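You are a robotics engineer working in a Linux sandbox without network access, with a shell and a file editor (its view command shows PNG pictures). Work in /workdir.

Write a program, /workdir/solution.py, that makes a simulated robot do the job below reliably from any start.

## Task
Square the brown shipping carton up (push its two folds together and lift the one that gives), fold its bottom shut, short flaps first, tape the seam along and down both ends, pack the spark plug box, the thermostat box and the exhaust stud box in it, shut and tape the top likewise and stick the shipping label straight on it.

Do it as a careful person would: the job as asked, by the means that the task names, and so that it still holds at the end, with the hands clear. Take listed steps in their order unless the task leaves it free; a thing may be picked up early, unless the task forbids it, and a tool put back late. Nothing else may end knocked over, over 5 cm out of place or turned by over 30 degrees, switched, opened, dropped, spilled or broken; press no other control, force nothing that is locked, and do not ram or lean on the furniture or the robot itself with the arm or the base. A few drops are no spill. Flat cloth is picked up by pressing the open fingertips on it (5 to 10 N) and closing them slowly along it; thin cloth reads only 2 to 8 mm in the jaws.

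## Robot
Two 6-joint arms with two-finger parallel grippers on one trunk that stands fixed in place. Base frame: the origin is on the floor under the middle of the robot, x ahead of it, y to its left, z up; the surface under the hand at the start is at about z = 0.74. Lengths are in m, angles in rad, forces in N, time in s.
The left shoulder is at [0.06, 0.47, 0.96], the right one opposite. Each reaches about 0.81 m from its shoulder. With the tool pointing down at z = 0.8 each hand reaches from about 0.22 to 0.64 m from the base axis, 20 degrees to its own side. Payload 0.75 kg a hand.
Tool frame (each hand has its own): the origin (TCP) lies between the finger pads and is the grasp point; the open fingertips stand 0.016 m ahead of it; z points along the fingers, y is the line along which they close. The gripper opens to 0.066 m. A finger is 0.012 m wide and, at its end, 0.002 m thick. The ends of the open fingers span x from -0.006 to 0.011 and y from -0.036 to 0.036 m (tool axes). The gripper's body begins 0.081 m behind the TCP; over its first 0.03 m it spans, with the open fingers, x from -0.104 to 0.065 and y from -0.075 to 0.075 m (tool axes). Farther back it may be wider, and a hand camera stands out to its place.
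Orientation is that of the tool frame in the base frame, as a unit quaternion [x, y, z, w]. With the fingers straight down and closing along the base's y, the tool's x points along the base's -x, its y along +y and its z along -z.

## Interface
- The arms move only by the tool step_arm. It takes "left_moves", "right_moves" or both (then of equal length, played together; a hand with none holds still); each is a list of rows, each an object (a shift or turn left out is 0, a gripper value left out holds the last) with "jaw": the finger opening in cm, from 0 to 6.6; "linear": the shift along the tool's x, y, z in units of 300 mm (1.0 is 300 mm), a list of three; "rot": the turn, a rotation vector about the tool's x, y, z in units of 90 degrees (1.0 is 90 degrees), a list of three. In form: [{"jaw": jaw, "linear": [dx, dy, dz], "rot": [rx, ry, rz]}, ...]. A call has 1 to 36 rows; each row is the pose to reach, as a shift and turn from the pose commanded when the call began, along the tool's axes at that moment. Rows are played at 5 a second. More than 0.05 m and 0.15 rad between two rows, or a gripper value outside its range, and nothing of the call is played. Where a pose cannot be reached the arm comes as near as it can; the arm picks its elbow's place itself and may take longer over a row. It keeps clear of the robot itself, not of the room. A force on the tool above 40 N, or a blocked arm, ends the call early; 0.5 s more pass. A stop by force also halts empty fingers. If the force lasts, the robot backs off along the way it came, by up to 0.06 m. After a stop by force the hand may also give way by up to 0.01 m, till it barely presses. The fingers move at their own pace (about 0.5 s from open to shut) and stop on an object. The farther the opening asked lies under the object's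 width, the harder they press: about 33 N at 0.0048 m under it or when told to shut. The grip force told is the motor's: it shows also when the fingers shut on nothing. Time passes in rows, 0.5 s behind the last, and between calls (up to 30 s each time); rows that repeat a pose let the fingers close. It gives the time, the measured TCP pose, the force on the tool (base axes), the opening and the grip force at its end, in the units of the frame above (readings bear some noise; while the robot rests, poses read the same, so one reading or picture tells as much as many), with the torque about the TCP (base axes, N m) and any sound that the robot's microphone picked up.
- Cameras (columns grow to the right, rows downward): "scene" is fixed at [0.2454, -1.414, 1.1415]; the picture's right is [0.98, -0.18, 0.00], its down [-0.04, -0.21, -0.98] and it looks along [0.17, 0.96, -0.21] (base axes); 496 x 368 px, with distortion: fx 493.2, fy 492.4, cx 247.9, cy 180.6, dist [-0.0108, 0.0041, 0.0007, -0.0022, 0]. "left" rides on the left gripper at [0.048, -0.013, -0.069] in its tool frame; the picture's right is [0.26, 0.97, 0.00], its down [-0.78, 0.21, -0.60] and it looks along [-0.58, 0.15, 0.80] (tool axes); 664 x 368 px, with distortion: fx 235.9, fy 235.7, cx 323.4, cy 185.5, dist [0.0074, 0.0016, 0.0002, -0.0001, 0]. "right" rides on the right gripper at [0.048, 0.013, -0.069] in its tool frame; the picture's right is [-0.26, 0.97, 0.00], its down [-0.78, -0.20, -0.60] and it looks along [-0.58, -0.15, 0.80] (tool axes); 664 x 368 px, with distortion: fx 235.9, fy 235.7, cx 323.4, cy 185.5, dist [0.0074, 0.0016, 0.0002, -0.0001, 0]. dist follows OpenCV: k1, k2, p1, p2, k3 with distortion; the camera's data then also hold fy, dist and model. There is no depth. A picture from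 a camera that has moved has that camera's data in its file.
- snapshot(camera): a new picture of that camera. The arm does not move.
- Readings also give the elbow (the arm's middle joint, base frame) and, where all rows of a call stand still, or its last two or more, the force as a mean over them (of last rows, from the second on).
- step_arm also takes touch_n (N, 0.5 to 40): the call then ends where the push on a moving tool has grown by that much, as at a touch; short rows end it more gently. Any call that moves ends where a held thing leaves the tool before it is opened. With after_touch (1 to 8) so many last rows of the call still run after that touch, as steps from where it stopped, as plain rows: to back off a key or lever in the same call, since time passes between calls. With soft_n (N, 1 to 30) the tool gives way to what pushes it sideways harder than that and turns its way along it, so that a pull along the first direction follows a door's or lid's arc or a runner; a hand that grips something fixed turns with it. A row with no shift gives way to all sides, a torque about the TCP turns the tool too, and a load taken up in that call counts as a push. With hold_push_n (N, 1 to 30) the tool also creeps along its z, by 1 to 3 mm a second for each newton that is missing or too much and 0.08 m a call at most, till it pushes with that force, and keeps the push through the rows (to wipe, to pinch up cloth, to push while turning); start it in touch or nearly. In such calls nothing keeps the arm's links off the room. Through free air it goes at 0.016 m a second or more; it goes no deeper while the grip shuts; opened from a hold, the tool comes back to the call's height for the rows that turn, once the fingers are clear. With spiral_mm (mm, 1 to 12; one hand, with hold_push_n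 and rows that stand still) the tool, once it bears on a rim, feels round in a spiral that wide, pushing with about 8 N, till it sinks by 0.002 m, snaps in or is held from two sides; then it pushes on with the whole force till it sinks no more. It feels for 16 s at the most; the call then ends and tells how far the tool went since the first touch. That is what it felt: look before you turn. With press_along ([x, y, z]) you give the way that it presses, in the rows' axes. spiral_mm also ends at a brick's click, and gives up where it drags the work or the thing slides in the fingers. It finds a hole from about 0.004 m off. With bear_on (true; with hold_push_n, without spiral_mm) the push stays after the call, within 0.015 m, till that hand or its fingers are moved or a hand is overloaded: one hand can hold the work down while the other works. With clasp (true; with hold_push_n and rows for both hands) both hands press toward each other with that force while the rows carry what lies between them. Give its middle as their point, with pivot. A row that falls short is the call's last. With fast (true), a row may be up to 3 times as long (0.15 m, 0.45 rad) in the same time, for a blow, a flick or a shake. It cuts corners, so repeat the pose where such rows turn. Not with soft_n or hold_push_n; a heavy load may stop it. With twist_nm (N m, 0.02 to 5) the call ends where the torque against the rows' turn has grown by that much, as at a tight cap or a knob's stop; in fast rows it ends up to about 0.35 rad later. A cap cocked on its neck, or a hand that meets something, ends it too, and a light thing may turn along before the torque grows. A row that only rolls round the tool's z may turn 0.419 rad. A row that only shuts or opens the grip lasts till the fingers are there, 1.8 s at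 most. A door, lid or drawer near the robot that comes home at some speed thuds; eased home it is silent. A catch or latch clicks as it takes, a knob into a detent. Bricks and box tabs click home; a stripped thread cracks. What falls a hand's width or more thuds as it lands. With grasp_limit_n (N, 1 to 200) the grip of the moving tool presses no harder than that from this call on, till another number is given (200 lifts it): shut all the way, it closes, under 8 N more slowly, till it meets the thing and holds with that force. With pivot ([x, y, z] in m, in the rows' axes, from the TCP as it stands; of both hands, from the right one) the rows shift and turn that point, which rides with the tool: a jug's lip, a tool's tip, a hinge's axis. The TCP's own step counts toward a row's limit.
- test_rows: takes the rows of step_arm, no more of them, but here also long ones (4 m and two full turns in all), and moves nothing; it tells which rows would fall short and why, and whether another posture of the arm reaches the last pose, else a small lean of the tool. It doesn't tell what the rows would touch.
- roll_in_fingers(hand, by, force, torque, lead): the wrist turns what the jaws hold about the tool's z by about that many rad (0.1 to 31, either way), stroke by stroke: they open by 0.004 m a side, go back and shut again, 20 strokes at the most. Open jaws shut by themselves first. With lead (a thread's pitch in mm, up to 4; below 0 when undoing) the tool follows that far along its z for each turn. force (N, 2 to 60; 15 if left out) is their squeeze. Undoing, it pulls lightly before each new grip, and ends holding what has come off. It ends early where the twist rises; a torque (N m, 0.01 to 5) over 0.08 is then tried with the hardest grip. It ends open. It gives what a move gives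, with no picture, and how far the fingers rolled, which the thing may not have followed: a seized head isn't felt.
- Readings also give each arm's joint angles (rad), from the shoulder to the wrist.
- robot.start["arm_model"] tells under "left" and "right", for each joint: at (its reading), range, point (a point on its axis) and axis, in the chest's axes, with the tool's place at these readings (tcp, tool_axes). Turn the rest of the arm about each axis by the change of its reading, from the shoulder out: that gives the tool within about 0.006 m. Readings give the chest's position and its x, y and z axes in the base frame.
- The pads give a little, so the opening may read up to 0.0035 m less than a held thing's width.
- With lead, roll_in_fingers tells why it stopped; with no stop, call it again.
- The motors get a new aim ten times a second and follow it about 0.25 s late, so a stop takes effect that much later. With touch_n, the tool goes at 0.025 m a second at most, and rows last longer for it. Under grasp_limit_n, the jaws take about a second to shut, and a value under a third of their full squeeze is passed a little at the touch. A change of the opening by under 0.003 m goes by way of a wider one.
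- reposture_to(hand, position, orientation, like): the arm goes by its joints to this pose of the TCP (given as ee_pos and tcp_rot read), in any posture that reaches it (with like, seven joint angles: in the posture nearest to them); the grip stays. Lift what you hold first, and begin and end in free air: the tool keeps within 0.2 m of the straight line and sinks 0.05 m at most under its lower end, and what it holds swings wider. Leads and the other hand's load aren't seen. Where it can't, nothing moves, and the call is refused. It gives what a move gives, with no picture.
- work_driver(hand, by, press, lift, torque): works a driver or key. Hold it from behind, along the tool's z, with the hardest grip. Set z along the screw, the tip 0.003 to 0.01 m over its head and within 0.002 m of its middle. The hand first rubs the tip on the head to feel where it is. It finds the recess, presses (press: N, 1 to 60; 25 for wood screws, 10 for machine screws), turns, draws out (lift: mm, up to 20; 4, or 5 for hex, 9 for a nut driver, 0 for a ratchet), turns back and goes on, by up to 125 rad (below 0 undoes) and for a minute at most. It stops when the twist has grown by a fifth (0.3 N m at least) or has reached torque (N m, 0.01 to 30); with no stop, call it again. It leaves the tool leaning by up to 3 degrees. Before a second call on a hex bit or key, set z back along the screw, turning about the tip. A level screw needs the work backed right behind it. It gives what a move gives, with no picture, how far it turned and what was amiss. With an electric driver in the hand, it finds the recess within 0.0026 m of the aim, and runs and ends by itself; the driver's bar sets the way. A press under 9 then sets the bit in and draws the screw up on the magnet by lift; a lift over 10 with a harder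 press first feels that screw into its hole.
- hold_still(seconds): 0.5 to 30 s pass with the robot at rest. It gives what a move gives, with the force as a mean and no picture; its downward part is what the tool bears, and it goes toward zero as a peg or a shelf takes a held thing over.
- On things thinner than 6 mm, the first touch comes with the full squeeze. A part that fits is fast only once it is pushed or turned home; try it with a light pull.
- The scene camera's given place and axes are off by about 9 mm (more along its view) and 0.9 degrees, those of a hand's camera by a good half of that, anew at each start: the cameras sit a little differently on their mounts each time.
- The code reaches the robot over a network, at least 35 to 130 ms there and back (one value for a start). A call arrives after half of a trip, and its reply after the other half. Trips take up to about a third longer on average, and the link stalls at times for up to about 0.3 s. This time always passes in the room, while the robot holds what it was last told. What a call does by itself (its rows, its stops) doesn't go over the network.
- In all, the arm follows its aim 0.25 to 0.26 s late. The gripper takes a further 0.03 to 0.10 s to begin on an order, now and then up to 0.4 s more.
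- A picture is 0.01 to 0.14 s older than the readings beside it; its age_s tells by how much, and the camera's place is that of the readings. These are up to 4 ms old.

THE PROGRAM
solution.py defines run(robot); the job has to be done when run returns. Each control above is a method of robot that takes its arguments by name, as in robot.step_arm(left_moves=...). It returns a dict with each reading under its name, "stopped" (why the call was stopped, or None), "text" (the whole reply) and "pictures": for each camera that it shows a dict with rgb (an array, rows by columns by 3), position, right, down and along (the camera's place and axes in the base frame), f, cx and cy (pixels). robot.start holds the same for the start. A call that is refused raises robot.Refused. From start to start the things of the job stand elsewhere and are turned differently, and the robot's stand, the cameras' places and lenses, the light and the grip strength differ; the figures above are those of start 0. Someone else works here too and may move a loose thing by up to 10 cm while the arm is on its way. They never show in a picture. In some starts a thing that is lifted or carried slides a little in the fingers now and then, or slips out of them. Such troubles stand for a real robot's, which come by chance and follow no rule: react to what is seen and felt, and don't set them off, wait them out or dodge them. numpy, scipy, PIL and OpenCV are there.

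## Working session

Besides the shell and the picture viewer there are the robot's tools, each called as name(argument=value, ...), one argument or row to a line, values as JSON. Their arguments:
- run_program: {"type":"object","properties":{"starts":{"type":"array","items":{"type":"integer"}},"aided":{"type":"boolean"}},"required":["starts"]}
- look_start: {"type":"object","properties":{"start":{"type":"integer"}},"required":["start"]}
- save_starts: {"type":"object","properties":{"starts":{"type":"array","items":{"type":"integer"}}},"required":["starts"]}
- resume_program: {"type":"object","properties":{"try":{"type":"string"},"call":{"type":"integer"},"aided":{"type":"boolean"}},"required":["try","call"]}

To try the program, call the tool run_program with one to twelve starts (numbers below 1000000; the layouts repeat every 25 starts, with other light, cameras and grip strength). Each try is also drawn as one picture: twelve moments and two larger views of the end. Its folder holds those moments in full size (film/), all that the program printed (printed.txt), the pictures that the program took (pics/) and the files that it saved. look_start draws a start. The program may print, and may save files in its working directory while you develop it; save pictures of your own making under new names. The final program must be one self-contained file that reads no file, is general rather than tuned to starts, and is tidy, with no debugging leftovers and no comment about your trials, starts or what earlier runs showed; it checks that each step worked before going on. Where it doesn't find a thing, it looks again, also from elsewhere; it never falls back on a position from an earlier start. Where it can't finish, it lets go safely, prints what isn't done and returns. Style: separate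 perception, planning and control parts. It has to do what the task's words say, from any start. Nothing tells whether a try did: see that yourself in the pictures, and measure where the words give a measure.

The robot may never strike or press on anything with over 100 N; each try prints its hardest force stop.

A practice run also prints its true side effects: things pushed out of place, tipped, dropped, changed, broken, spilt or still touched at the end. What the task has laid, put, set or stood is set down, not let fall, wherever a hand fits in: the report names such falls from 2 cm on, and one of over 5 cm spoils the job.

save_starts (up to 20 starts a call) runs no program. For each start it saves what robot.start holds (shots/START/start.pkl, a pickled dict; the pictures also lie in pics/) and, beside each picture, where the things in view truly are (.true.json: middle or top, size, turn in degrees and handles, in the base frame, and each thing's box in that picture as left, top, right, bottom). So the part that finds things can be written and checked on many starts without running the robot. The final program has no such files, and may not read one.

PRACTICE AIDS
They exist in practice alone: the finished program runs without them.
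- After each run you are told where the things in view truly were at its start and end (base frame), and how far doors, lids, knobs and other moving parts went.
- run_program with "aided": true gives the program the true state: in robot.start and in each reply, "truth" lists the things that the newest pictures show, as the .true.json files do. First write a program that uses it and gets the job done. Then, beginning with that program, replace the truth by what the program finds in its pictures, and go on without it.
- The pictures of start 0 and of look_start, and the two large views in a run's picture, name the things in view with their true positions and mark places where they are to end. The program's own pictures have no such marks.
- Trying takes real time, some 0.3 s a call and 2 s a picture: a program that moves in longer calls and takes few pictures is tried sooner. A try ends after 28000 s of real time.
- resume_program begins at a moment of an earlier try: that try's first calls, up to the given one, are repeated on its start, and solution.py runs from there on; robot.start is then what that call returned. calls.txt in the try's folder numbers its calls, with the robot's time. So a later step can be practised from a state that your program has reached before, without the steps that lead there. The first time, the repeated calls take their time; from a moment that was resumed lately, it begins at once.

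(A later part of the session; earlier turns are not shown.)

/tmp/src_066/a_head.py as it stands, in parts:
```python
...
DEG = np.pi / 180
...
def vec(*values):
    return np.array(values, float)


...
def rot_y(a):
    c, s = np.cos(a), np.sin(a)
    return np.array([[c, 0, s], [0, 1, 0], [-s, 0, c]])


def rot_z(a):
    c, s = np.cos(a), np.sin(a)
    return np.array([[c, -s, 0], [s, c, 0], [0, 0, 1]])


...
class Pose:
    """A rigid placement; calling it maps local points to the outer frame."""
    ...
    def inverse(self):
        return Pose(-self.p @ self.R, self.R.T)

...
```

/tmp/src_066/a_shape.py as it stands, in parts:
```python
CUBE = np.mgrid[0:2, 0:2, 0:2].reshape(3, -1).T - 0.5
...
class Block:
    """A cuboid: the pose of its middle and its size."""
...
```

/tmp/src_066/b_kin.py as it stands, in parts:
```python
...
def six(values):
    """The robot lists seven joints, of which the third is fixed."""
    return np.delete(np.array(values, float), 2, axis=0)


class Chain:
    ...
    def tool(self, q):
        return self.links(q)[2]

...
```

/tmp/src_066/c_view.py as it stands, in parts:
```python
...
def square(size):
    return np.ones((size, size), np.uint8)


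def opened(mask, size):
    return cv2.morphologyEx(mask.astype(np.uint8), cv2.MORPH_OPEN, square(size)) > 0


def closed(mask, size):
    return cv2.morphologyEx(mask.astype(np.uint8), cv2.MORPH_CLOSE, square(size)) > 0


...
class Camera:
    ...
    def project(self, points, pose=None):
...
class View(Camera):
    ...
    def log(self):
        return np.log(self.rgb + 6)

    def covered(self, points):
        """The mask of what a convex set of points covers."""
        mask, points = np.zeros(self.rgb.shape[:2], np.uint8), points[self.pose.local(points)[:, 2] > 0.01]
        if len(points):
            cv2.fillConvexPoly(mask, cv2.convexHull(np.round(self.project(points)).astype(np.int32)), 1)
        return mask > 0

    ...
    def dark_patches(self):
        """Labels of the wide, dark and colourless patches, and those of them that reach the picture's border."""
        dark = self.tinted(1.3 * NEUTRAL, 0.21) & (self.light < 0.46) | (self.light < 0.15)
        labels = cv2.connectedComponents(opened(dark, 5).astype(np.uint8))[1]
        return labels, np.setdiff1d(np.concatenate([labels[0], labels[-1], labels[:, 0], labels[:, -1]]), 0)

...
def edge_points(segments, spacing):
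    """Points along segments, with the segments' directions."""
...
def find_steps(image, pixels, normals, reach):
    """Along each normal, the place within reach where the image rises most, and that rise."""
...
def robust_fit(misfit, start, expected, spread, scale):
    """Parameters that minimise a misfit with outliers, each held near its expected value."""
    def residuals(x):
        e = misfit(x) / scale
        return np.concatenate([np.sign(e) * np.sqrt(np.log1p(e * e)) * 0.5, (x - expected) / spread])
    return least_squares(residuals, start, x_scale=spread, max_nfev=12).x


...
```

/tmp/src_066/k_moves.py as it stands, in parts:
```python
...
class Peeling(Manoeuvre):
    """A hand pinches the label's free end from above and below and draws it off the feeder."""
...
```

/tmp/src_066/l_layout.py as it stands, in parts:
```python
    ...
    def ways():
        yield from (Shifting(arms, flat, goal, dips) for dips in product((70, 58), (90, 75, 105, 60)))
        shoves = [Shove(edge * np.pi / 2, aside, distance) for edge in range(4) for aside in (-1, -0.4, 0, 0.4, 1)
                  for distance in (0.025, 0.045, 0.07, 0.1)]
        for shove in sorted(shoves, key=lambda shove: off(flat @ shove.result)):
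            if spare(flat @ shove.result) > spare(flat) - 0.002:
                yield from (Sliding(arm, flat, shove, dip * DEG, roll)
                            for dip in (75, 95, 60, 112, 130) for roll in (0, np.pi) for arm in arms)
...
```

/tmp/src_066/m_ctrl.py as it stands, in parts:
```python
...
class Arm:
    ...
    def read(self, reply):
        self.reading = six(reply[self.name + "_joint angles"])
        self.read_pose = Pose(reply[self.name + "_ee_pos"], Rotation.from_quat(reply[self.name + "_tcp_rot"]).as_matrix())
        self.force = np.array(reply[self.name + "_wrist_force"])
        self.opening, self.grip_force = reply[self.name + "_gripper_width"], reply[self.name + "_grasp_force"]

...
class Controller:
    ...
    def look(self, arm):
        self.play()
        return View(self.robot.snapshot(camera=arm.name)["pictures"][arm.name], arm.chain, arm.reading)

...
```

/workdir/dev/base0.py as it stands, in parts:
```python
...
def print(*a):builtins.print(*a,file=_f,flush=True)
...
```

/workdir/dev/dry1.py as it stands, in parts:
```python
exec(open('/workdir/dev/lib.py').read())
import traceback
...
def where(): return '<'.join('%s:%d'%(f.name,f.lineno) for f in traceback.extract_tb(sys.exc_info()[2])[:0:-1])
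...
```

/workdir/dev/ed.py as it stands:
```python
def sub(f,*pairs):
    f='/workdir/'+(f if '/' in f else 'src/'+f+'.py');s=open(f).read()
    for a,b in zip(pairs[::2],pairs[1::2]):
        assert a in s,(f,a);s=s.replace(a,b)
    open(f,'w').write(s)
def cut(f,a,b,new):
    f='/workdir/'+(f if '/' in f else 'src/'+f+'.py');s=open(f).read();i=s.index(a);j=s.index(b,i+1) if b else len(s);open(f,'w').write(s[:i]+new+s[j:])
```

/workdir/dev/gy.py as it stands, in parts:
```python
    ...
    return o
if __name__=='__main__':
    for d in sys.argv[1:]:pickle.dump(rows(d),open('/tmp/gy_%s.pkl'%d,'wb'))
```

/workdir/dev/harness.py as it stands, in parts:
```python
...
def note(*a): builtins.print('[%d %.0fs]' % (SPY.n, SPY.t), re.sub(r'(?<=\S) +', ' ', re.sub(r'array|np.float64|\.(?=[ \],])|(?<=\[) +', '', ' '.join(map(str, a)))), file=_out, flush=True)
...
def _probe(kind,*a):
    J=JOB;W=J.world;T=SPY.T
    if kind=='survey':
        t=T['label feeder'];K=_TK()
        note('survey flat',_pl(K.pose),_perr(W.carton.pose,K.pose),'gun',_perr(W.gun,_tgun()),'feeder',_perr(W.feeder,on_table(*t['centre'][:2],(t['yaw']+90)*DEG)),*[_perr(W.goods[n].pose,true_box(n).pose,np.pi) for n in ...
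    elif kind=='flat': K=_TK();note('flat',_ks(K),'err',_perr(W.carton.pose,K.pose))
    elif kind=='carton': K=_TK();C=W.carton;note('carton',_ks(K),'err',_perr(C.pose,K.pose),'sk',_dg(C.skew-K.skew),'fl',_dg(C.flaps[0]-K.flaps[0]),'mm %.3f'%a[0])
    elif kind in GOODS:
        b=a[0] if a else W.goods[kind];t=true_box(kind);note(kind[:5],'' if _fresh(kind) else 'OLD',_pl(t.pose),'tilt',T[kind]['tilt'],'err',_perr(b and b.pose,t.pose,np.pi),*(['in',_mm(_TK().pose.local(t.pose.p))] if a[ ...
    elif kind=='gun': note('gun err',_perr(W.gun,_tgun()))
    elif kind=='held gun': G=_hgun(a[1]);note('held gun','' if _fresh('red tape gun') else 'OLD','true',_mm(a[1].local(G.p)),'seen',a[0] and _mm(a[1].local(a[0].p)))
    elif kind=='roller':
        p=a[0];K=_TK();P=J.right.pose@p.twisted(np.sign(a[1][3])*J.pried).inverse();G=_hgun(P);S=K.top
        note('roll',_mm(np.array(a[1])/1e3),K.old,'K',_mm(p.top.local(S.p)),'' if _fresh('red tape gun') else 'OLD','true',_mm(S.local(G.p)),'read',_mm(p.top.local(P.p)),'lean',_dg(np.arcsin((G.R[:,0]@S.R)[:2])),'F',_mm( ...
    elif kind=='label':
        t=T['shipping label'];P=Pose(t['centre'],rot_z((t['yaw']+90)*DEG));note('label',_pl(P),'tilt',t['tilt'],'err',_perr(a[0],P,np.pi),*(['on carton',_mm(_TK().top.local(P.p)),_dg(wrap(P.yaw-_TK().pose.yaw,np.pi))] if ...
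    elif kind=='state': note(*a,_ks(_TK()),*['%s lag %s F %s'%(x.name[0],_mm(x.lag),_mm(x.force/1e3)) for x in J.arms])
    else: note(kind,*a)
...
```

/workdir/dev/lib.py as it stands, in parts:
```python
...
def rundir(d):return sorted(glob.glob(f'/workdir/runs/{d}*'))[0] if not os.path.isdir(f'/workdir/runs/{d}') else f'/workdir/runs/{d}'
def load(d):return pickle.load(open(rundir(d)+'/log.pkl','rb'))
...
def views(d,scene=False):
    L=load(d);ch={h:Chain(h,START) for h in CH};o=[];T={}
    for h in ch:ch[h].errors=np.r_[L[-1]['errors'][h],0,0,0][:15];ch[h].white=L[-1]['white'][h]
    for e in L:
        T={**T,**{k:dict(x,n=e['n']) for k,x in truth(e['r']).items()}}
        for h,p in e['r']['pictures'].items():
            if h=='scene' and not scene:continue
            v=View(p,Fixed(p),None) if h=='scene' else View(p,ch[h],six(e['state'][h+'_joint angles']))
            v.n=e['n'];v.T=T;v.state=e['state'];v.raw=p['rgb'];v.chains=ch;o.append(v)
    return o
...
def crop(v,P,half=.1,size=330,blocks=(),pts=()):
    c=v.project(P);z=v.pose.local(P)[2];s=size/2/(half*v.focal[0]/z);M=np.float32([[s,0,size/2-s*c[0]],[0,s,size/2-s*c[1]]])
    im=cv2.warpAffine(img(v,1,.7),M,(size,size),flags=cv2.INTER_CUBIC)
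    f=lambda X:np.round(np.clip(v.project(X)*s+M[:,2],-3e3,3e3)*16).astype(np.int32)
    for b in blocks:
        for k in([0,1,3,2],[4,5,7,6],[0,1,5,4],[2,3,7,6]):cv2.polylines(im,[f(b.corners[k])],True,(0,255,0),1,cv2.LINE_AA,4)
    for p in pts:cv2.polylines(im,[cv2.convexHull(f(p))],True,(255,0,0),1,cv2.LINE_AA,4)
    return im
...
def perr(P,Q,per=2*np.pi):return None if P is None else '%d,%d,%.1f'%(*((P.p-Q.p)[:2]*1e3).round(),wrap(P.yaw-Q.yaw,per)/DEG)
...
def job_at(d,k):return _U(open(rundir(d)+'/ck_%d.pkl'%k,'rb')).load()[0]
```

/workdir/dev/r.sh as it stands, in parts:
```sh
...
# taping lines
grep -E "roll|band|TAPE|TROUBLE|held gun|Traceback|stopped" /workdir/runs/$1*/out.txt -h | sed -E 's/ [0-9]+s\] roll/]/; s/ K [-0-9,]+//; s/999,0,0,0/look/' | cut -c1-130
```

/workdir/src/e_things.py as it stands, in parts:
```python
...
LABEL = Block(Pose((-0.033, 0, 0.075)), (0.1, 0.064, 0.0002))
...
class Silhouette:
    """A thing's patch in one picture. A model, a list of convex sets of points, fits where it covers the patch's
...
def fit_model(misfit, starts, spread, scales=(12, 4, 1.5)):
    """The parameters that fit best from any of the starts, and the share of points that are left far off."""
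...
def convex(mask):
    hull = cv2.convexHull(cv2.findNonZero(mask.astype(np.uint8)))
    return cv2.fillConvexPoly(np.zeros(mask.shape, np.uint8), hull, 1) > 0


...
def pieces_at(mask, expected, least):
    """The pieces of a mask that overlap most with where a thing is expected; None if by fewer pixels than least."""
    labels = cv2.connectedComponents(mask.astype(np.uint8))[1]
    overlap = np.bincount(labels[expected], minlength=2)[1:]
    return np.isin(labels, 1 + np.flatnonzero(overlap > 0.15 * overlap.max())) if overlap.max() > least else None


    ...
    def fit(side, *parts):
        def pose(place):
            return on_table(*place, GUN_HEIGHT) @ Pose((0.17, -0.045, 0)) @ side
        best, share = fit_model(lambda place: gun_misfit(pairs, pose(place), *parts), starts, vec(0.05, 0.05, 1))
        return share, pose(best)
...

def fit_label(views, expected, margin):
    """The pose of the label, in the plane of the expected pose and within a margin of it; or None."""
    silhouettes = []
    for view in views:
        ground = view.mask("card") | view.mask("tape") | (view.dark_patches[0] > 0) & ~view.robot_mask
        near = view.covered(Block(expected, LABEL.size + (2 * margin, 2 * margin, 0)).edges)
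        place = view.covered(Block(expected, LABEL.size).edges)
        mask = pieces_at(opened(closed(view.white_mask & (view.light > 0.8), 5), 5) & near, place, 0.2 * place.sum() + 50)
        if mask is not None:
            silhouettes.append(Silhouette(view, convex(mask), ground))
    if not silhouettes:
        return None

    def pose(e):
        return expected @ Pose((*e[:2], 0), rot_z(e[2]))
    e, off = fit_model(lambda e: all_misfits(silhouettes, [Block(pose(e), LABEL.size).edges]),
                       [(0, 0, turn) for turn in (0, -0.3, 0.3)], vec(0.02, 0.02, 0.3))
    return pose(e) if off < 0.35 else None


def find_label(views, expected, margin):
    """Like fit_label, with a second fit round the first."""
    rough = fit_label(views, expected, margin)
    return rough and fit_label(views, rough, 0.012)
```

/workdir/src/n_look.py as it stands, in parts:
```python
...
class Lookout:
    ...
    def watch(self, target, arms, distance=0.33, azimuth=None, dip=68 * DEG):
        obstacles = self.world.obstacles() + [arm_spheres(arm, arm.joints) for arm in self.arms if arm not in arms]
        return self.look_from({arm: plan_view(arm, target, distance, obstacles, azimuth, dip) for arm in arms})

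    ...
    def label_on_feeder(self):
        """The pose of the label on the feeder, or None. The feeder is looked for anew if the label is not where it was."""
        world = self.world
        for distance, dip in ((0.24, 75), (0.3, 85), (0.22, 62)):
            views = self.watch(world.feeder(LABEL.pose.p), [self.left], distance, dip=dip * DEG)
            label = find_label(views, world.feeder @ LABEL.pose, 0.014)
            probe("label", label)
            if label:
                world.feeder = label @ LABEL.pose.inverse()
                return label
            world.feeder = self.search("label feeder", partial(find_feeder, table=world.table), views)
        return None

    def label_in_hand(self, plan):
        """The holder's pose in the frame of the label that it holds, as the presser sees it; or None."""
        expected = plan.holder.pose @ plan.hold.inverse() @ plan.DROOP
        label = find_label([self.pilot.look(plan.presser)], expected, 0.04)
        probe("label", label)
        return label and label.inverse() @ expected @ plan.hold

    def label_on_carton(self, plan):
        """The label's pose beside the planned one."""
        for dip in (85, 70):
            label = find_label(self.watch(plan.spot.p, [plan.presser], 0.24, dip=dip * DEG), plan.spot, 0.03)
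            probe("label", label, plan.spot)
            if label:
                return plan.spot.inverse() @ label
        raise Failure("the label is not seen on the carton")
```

View /workdir/v/a.png

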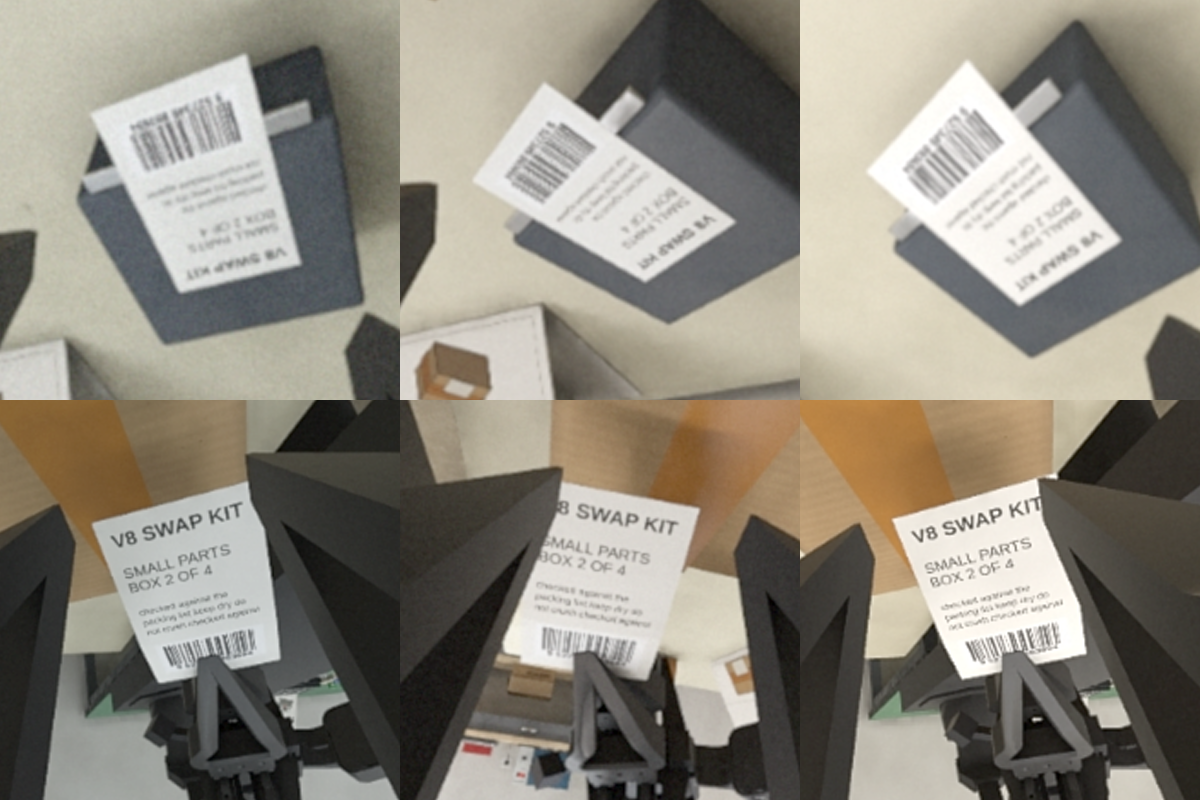

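```bash
cd /workdir; export OMP_NUM_THREADS=1; cat > dev/lab.py <<'EOF'
exec(open('/workdir/dev/lib.py').read())
def cases(d):
    ls=[l for l in open(rundir(d)+'/out.txt') if '] label' in l]
    J=job_at(d,14);P=J.labelling;V={v.n:v for v in views(d)};o=[]
    for k,l in enumerate(ls[-3:]):
        v=V[int(l[1:l.index(' ')])];t=v.T['shipping label'];T=Pose(t['centre'],rot_z((t['yaw']+90)*DEG))
        if k==0:E,m=job_at(d,13).world.feeder@LABEL.pose,.014
        if k==0 and np.linalg.norm(E.p-T.p)>.01:E=Pose((*T.p[:2],E.p[2]),E.R)
        if k==1:
            h=P.holder.name;c=v.chains[h];tool=c.tool(six(v.state[h+'_joint angles'])+c.errors[:6])
            nominal=(P.spot@Pose((-.02,0,.085),rot_y(P.pitch))@Peeling.PINCH.inverse()).inverse()@P.ways[P.holder][0]
            E,m=tool@nominal.inverse()@P.DROOP,.04
        if k==2:E,m=P.spot,.03
        v.T=None;o.append((d,k,v,E,m,T))
    return o
if __name__=='__main__':
    C=sum([cases(d) for d in sys.argv[1:]],[]);pickle.dump(C,open('/tmp/labels.pkl','wb'))
EOF
python3 dev/lab.py 054_start19 055_start26 055_start28 056_start25 060_start30 066_start31 066_start33 066_start34
cat > /tmp/a.py <<'EOF'
exec(open('/workdir/dev/lib.py').read())
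ims=[]
for d,k,v,E,m,T in pickle.load(open('/tmp/labels.pkl','rb')):
    F=find_label([v],E,m);print(d[-2:],k,'exp',perr(E,T,np.pi),'%.0f'%(1e3*(E.p-T.p)[2]),'fit',perr(F,T,np.pi),end=' | ' if k<2 else '\n')
    mk=opened(closed(v.white_mask & (v.light > 0.8), 5), 5)
    v.raw=v.raw.copy();v.raw[mk,1]//=2
    if k:ims.append(crop(v,T.p,.08,300,blocks=[Block(F,LABEL.size)] if F else []))
cv2.imwrite('v/a.png',np.vstack([np.hstack(ims[i:i+8:2]) for i in(0,8,1,9)]))
EOF
python3 /tmp/a.py; grep -n "class Outline" -A45 src/d_calib.py
```

```text
19 0 exp -6,2,0.5 0 fit -1,2,-2.1 | 19 1 exp 3,0,-1.7 3 fit 1,-2,-0.8 | 19 2 exp 0,-6,-0.7 3 fit 2,-4,0.2
26 0 exp -4,1,1.0 0 fit -1,4,-1.1 | 26 1 exp 0,3,-1.2 -1 fit -2,3,0.1 | 26 2 exp -1,1,0.8 3 fit 0,2,0.6
28 0 exp 0,2,0.0 0 fit 1,0,-0.2 | 28 1 exp 4,1,0.4 2 fit 4,0,1.3 | 28 2 exp 4,0,1.2 3 fit 1,-1,-1.0
25 0 exp 1,0,0.1 0 fit 2,-1,-1.3 | 25 1 exp 0,-1,-0.9 2 fit 2,0,0.6 | 25 2 exp 1,2,0.3 3 fit 1,0,0.9
30 0 exp 1,3,1.5 0 fit 1,1,-0.2 | 30 1 exp 0,-1,-0.1 -0 fit -1,2,1.6 | 30 2 exp -2,-1,1.9 3 fit 0,0,-3.2
31 0 exp 0,0,-0.6 0 fit -4,12,-15.4 | 31 1 exp 0,5,-2.9 1 fit -2,5,-8.0 | 31 2 exp -3,5,-6.8 3 fit -2,2,0.7
33 0 exp 1,2,0.3 0 fit 1,0,-1.9 | 33 1 exp 4,0,-1.6 0 fit 1,-2,1.0 | 33 2 exp 1,-6,-0.0 3 fit 1,-2,1.0
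34 0 exp -3,-2,0.4 0 fit 1,-1,-1.0 | 34 1 exp 2,-4,-0.6 1 fit 1,-1,-0.9 | 34 2 exp 2,-4,-0.5 3 fit 0,-3,2.2
```

View /workdir/v/a.png

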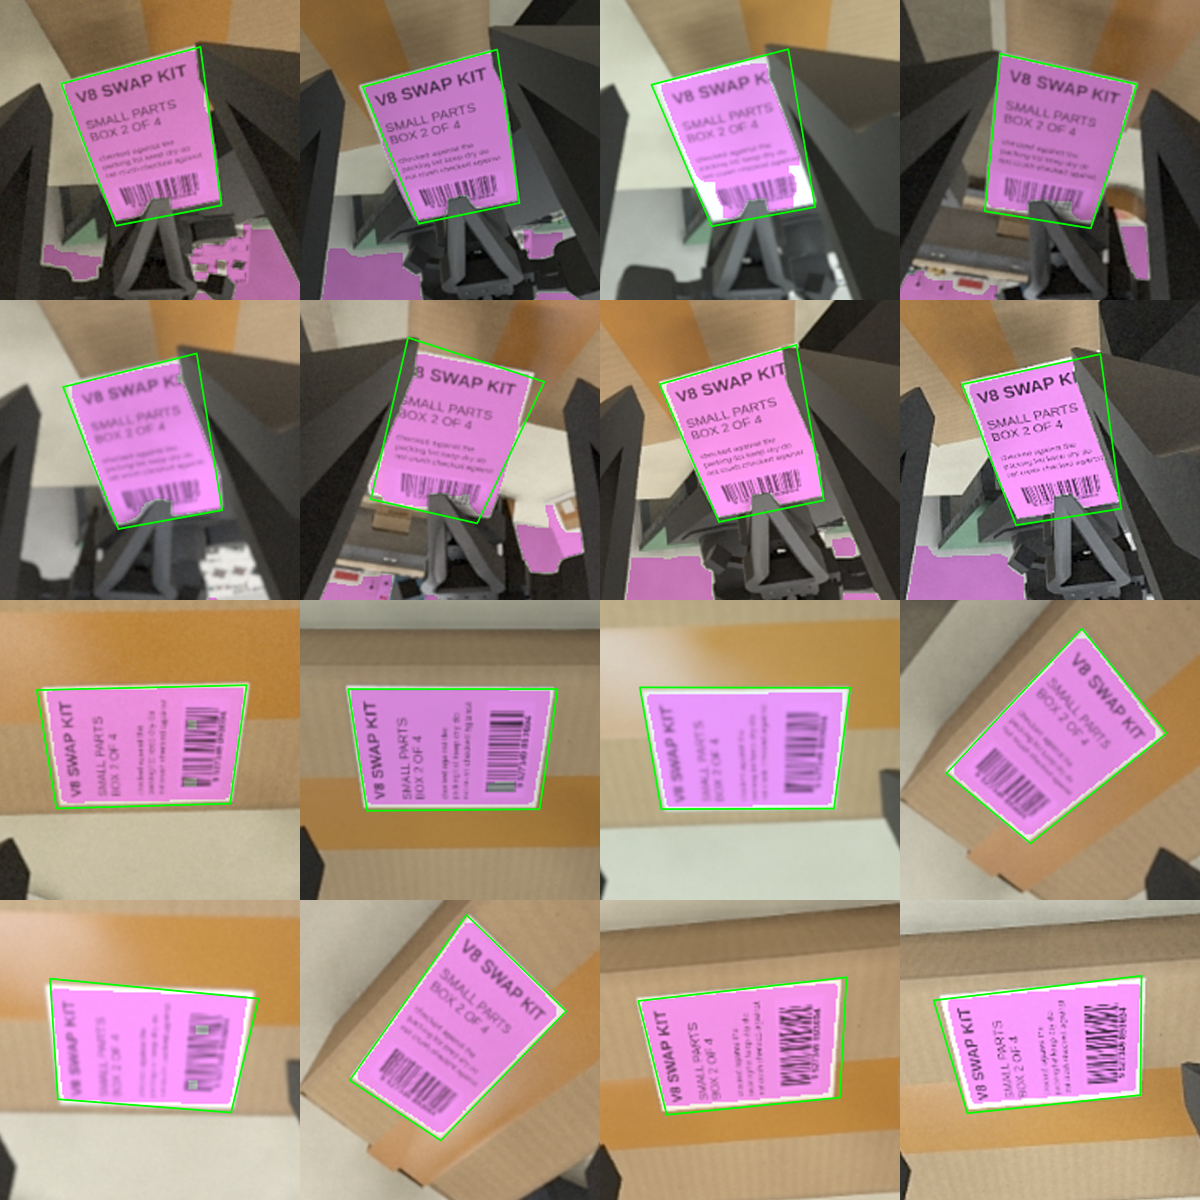

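```bash
cd /workdir; export OMP_NUM_THREADS=1; cat > /tmp/e.py <<'EOF'
exec(open('/workdir/dev/ed.py').read())
cut('e_things','def fit_label',None,'''def slid(pose, change):
    """A pose shifted and turned in its own plane."""
    return pose @ Pose((*change[:2], 0), rot_z(change[2]))


def label_patch(view, expected, margin):
    """The rough pose of the label by its white patch, in the plane of the expected pose and within a margin of it."""
    ground = view.mask("card") | view.mask("tape") | (view.dark_patches[0] > 0) & ~view.robot_mask
    near = view.covered(Block(expected, LABEL.size + (2 * margin, 2 * margin, 0)).edges)
    place = view.covered(Block(expected, LABEL.size).edges)
    mask = pieces_at(opened(closed(view.white_mask & (view.light > 0.8), 5), 5) & near, place, 0.2 * place.sum() + 50)
    if mask is None:
        return None
    silhouette = Silhouette(view, convex(mask), ground)
    change, off = fit_model(lambda e: silhouette.misfit([Block(slid(expected, e), LABEL.size).edges]),
                            [(0, 0, turn) for turn in (0, -0.3, 0.3)], vec(0.02, 0.02, 0.3))
    return slid(expected, change) if off < 0.35 else None


def fit_label_edges(view, pose):
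    """The share of the label's edges that shows, and the pose drawn onto them."""
    paper = cv2.morphologyEx(view.log[..., 2], cv2.MORPH_CLOSE, square(9))
    points, tangents = edge_points(list(pairwise((CUBE * LABEL.size)[[0, 2, 6, 4, 0]])), 0.003)
    for reach in (18, 10, 5, 3):
        pixels, normals = view.normals(pose(points), tangents @ pose.R.T)
        normals *= np.sign(((view.project(pose.p) - pixels) * normals).sum(1, keepdims=True))
        steps, rise = find_steps(paper, pixels, normals, reach)

        def misfit(e):
            return np.where(rise > 0.06, ((view.project(slid(pose, e)(points)) - steps) * normals).sum(1) + e[3], reach)
        change = robust_fit(misfit, np.zeros(4), 0, vec(0.02, 0.02, 0.3, 1.5), reach / 3)
        share, pose = np.mean(np.abs(misfit(change)) < 2), slid(pose, change)
    return share, pose


def find_label(view, expected, margin):
    """The pose of the label, or None."""
    rough = label_patch(view, expected, margin)
    if not rough:
        return None
    starts = (rough, Pose(rough.p, expected.R), expected)
    share, pose = max((fit_label_edges(view, start) for start in starts), key=lambda fit: fit[0])
    note("label share", round(share, 2))
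    return pose if share > 0.3 else None
''')
sub('n_look','label = find_label(views, world.feeder','label = find_label(*views, world.feeder','find_label([self.pilot.look(plan.presser)], expected','find_label(self.pilot.look(plan.presser), expected','find_label(self.watch(plan.spot.p','find_label(*self.watch(plan.spot.p')
EOF
python3 /tmp/e.py; sed -i 's/find_label(\[v\]/find_label(v/; s/v.raw=v.raw.copy();v.raw\[mk,1\]\/\/=2/pass/; s/^ims=\[\]/ims=[];note=lambda *a:print(a[1],end=" ")/' /tmp/a.py; python3 /tmp/a.py
```

```text
1.0 19 0 exp -6,2,0.5 0 fit 0,0,-1.0 | 0.89 19 1 exp 3,0,-1.7 3 fit 2,-3,0.1 | 1.0 19 2 exp 0,-6,-0.7 3 fit -1,-3,0.1
0.99 26 0 exp -4,1,1.0 0 fit -1,3,-0.5 | 0.78 26 1 exp 0,3,-1.2 -1 fit -1,4,-0.2 | 1.0 26 2 exp -1,1,0.8 3 fit 0,0,0.1
1.0 28 0 exp 0,2,0.0 0 fit 1,0,-0.1 | 0.69 28 1 exp 4,1,0.4 2 fit 5,0,0.3 | 1.0 28 2 exp 4,0,1.2 3 fit 1,-1,0.1
0.99 25 0 exp 1,0,0.1 0 fit 4,-1,-0.6 | 0.81 25 1 exp 0,-1,-0.9 2 fit 2,1,0.7 | 1.0 25 2 exp 1,2,0.3 3 fit 0,0,-0.4
1.0 30 0 exp 1,3,1.5 0 fit 3,-1,0.1 | 0.71 30 1 exp 0,-1,-0.1 -0 fit 0,1,-0.0 | 1.0 30 2 exp -2,-1,1.9 3 fit 0,-1,0.2
0.96 31 0 exp 0,0,-0.6 0 fit 2,1,-0.7 | 0.66 31 1 exp 0,5,-2.9 1 fit -1,5,0.4 | 1.0 31 2 exp -3,5,-6.8 3 fit -2,3,0.0
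1.0 33 0 exp 1,2,0.3 0 fit 4,-2,0.0 | 0.81 33 1 exp 4,0,-1.6 0 fit 2,-3,0.9 | 1.0 33 2 exp 1,-6,-0.0 3 fit 1,-4,-0.1
1.0 34 0 exp -3,-2,0.4 0 fit 3,-2,-0.6 | 0.76 34 1 exp 2,-4,-0.6 1 fit 3,-3,-0.1 | 1.0 34 2 exp 2,-4,-0.5 3 fit -1,-2,0.5
```

View /workdir/v/a.png

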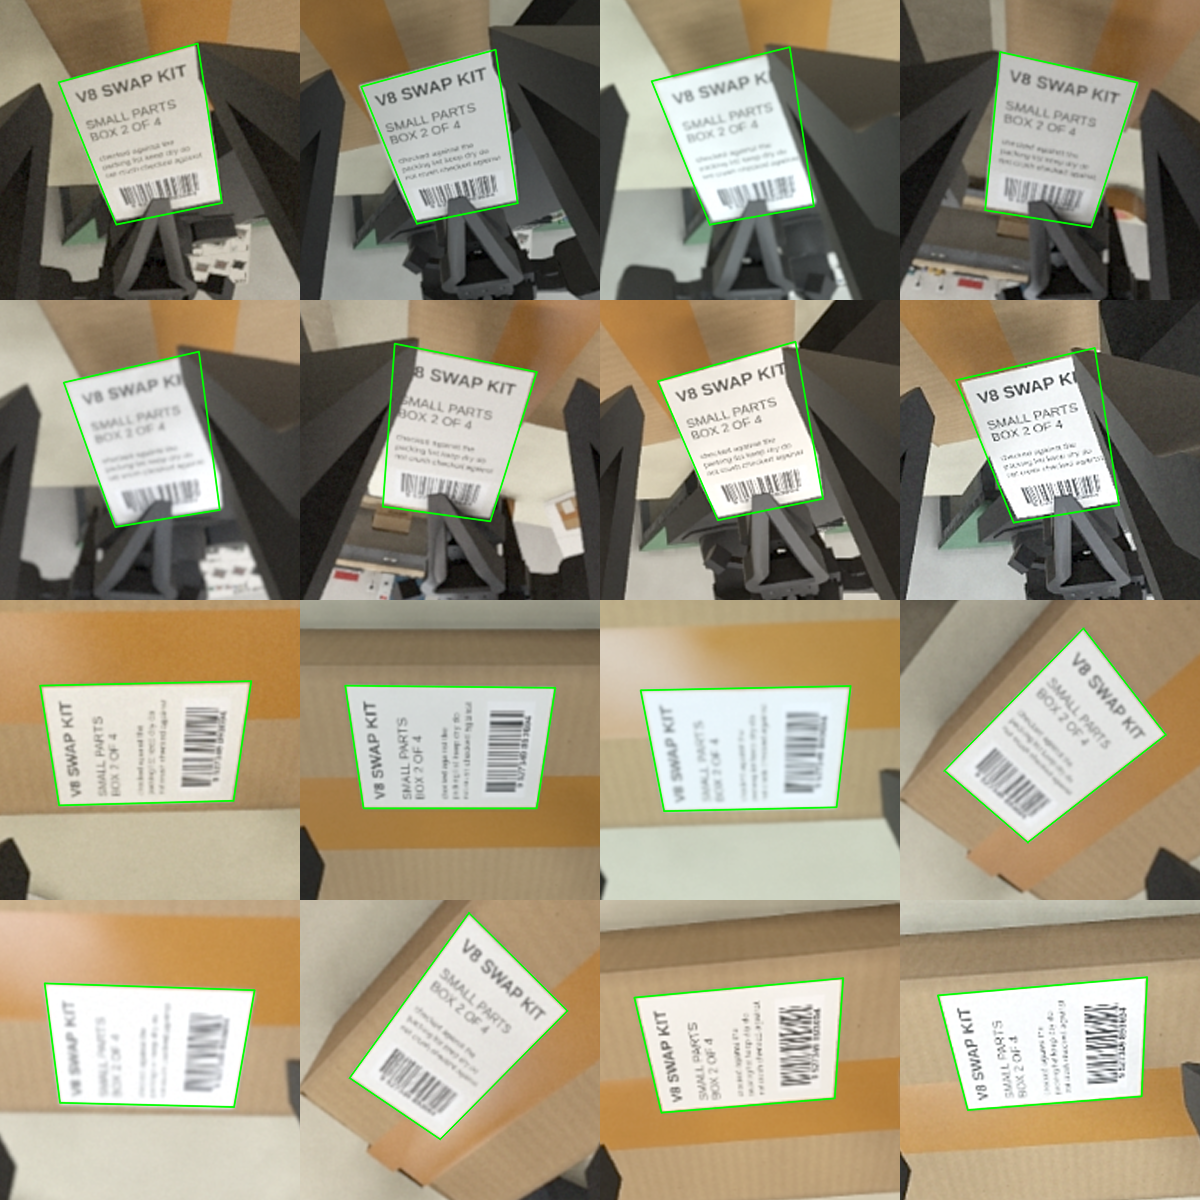

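```bash
cd /workdir; wc -l src/*.py; cat mk.sh; cat dev/exp.py; cat src/i_route.py
```

```text
   146 src/a_head.py
   126 src/a_shape.py
    91 src/b_kin.py
   218 src/c_view.py
   151 src/d_calib.py
   392 src/e_things.py
    27 src/f_world.py
    54 src/h_plan.py
   117 src/i_route.py
    66 src/j_grasp.py
   361 src/k_moves.py
   246 src/l_layout.py
   306 src/m_ctrl.py
   200 src/n_look.py
   594 src/p_job.py
    12 src/q_run.py
  3107 total
#!/bin/bash
# usage: mk.sh LAST [rundir:checkpoint ...]
cd /workdir; cat src/*.py dev/harness.py dev/truth.py dev/exp.py > solution.py
echo "LAST=$1;RESUME=[]" >> solution.py; shift
for a in "$@"; do d=${a%:*}; k=${a#*:}; l=$(grep "CHECKPOINT $k " runs/$d/out.txt); echo "$d $l"; echo "RESUME.append(('$d',$k,${l##* }))" >> solution.py; done
python3 -m py_compile solution.py; date +%T
_insist = Job.insist
def _ins(self, step, tries=5):
    def guarded():
        if SPY.t > TMAX: raise KeyboardInterrupt
        return step()
    try: return _insist(self, guarded, tries)
    except KeyboardInterrupt: raise RuntimeError('too long')
Job.insist = _ins
TMAX = 1500


# =============================================================================
# Planning: ways through free air
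# =============================================================================

CLEARANCE = 0.03
TABLE_TOP = Block(on_table(0.5, 0, 0, -0.1), (2, 3, 0.2))
ROBOT_STAND = [Block(Pose((-0.03, 0, 0.795)), (0.4, 1.2, 0.07)),
               *(Block(Pose((0.06, y, 0.9)), (0.15, 0.15, 0.16)) for y in (-0.47, 0.47))]
# Where things may be before the table has been looked at.
UNSEEN = [Block(on_table(0.5, 0, 0, 0.05), (2, 3, 0.1)), Block(on_table(0.85, 0, 0, 0.15), (0.4, 3, 0.3))]
JOINT_LEVER = vec(0.45, 0.45, 0.35, 0.15, 0.2, 0.1)


@lru_cache
def hand_spheres(jaw):
    """Spheres that cover the hand, in the tool frame."""
    finger = [(x, jaw / 2 + out, z, radius) for x, out, z, radius in (
        (0.003, 0, 0.012, 0.004), (0.003, 0.001, 0.001, 0.008), (0.002, 0.003, -0.014, 0.012),
        (-0.007, 0.011, -0.035, 0.011), (0.011, 0.011, -0.035, 0.011),
        (-0.015, 0.017, -0.06, 0.013), (0.015, 0.017, -0.06, 0.013))]
    rail = [(x, y, z, 0.012) for x, z in ((-0.018, -0.089), (0.018, -0.089), (-0.018, -0.103), (0.018, -0.103))
            for y in (0.011, 0.039, 0.067)]
    cameras = [(0.05, 0.012, -0.077, 0.016), (-0.09, 0.015, -0.115, 0.018)]
    half = np.array(finger + rail + cameras)
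    return Spheres(half, half * vec(1, -1, 1, 1), [(-0.055, 0, -0.14, 0.02), (-0.085, 0, -0.133, 0.028)],
                   [(0, 0, z, 0.036) for z in (-0.135, -0.168, -0.2)])


def arm_spheres(arm, joints, jaw=None):
    """Spheres that cover the hand, what it holds, and the arm's two long links."""
    elbow, wrist, tool = arm.chain.links(joints)
    links = np.vstack([np.linspace(wrist, elbow, 9)[1:], np.linspace(elbow, arm.chain.shoulder, 9)[1:4]])
    hand = Spheres(hand_spheres(jaw or arm.jaw).rows, arm.load.rows)
    return Spheres(hand.at(tool).rows, np.insert(links, 3, 0.03, axis=1))


class Route:
    """A way through sets of joint angles; calling it gives the angles at a share of the way."""

    def __init__(self, *stops):
        self.stops = np.array(stops)
        self.marks = np.cumsum([0, *np.linalg.norm(np.diff(self.stops, axis=0) * JOINT_LEVER, axis=1) + 1e-9])

    def __call__(self, share):
        return np.array([np.interp(share * self.marks[-1], self.marks, column) for column in self.stops.T])

    def shares(self):
        return np.linspace(0, 1, 3 + int(self.marks[-1] / 0.02))[1:-1]


def detours(chain, start, goal):
    """Joint angles by way of which the arm may get round things."""
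    stops = []
    rest = chain.solve(rest_pose(chain))
    for q in (start, goal, (start + goal) / 2):
        tool = chain.tool(q)
        stops += [chain.solve(tool + lift * EZ - back * tool.R[:, 2], np.sign(q[4])) for lift, back in
                  ((0.05, 0), (0.12, 0), (0.22, 0), (0, 0.05), (0, 0.12), (0.08, 0.08), (0.18, 0.12))]
        stops += [q - vec(0, 0.35, 0, 0, 0, 0), q - vec(0, 0.7, -0.3, 0, 0, 0), np.concatenate([rest[:3], q[3:]])]
    stops = np.array([q for q in stops if q is not None])
    scatter = np.random.default_rng(0).normal(size=(2,) + stops.shape) * 0.35 - vec(0, 0.15, 0, 0, 0, 0)
    stops = np.clip(np.vstack([stops, *(stops + scatter)]), chain.low, chain.high)
    outward = [chain.mirror @ (chain.links(q)[1] - chain.shoulder) @ direction(q[0]) for q in stops]
    return stops[(np.abs(stops[:, 4]) > 0.15) & (stops[:, 2] > 0.7) & (np.array(outward) > 0.1)]


def find_route(arm, goal, obstacles):
    """The shortest Route to the goal that keeps clear of the obstacles, or None."""
    ends = [(spheres, spheres.gaps(obstacles)) for spheres in (arm_spheres(arm, q) for q in (arm.joints, goal))]

    def clear(q):
        spheres = arm_spheres(arm, q)
        needed = [gaps - 0.004 + 0.12 * np.linalg.norm(spheres.centres - end.centres, axis=1).max() for end, gaps in ends]
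        return (spheres.gaps(obstacles) > np.minimum(np.min(needed, 0), CLEARANCE)).all()

    def passable(*stops):
        leg = Route(*stops)
        return all(clear(leg(share)) for share in leg.shares())

    if passable(arm.joints, goal):
        return Route(arm.joints, goal)
    stops = np.array([arm.joints, goal] + [q for q in detours(arm.chain, arm.joints, goal) if clear(q)])
    cost = np.linalg.norm((stops[:, None] - stops) * JOINT_LEVER, axis=2) + 0.08
    proven = set()
    for _ in range(1500):
        onward, legs = dijkstra(cost, indices=1, return_predecessors=True)[1], [(0, 0)]
        if onward[0] < 0:
            break
        while legs[-1][1] != 1:
            legs.append((legs[-1][1], onward[legs[-1][1]]))
        for a, b in legs[1:]:
            if (a, b) not in proven and not passable(stops[a], stops[b]):
                cost[a, b] = cost[b, a] = np.inf
                break
            proven.add((a, b))
        else:
            return Route(*[stops[b] for _, b in legs])
    return None


def plan_routes(arms, goals, obstacles):
    """Routes to the goals, {arm: joint angles}, as a list of stages in each of which the arms move together."""
    for order in (arms, arms[::-1]):
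        routes, place = {}, {arm: arm.joints for arm in arms}
        for arm, other in (order, order[::-1]):
            if arm in goals:
                routes[arm] = find_route(arm, goals[arm], obstacles + [arm_spheres(other, place[other])])
                place[arm] = goals[arm]
        if all(routes.values()):
            if len(routes) == 2:
                pairs = ([arm_spheres(arm, routes[arm](share)) for arm in arms] for share in np.linspace(0.1, 0.9, 25))
                if all(one.gaps([other])[0] > CLEARANCE for one, other in pairs):
                    return [routes]
            return [{arm: route} for arm, route in routes.items()]
    raise Failure("no free way for the arms")
```

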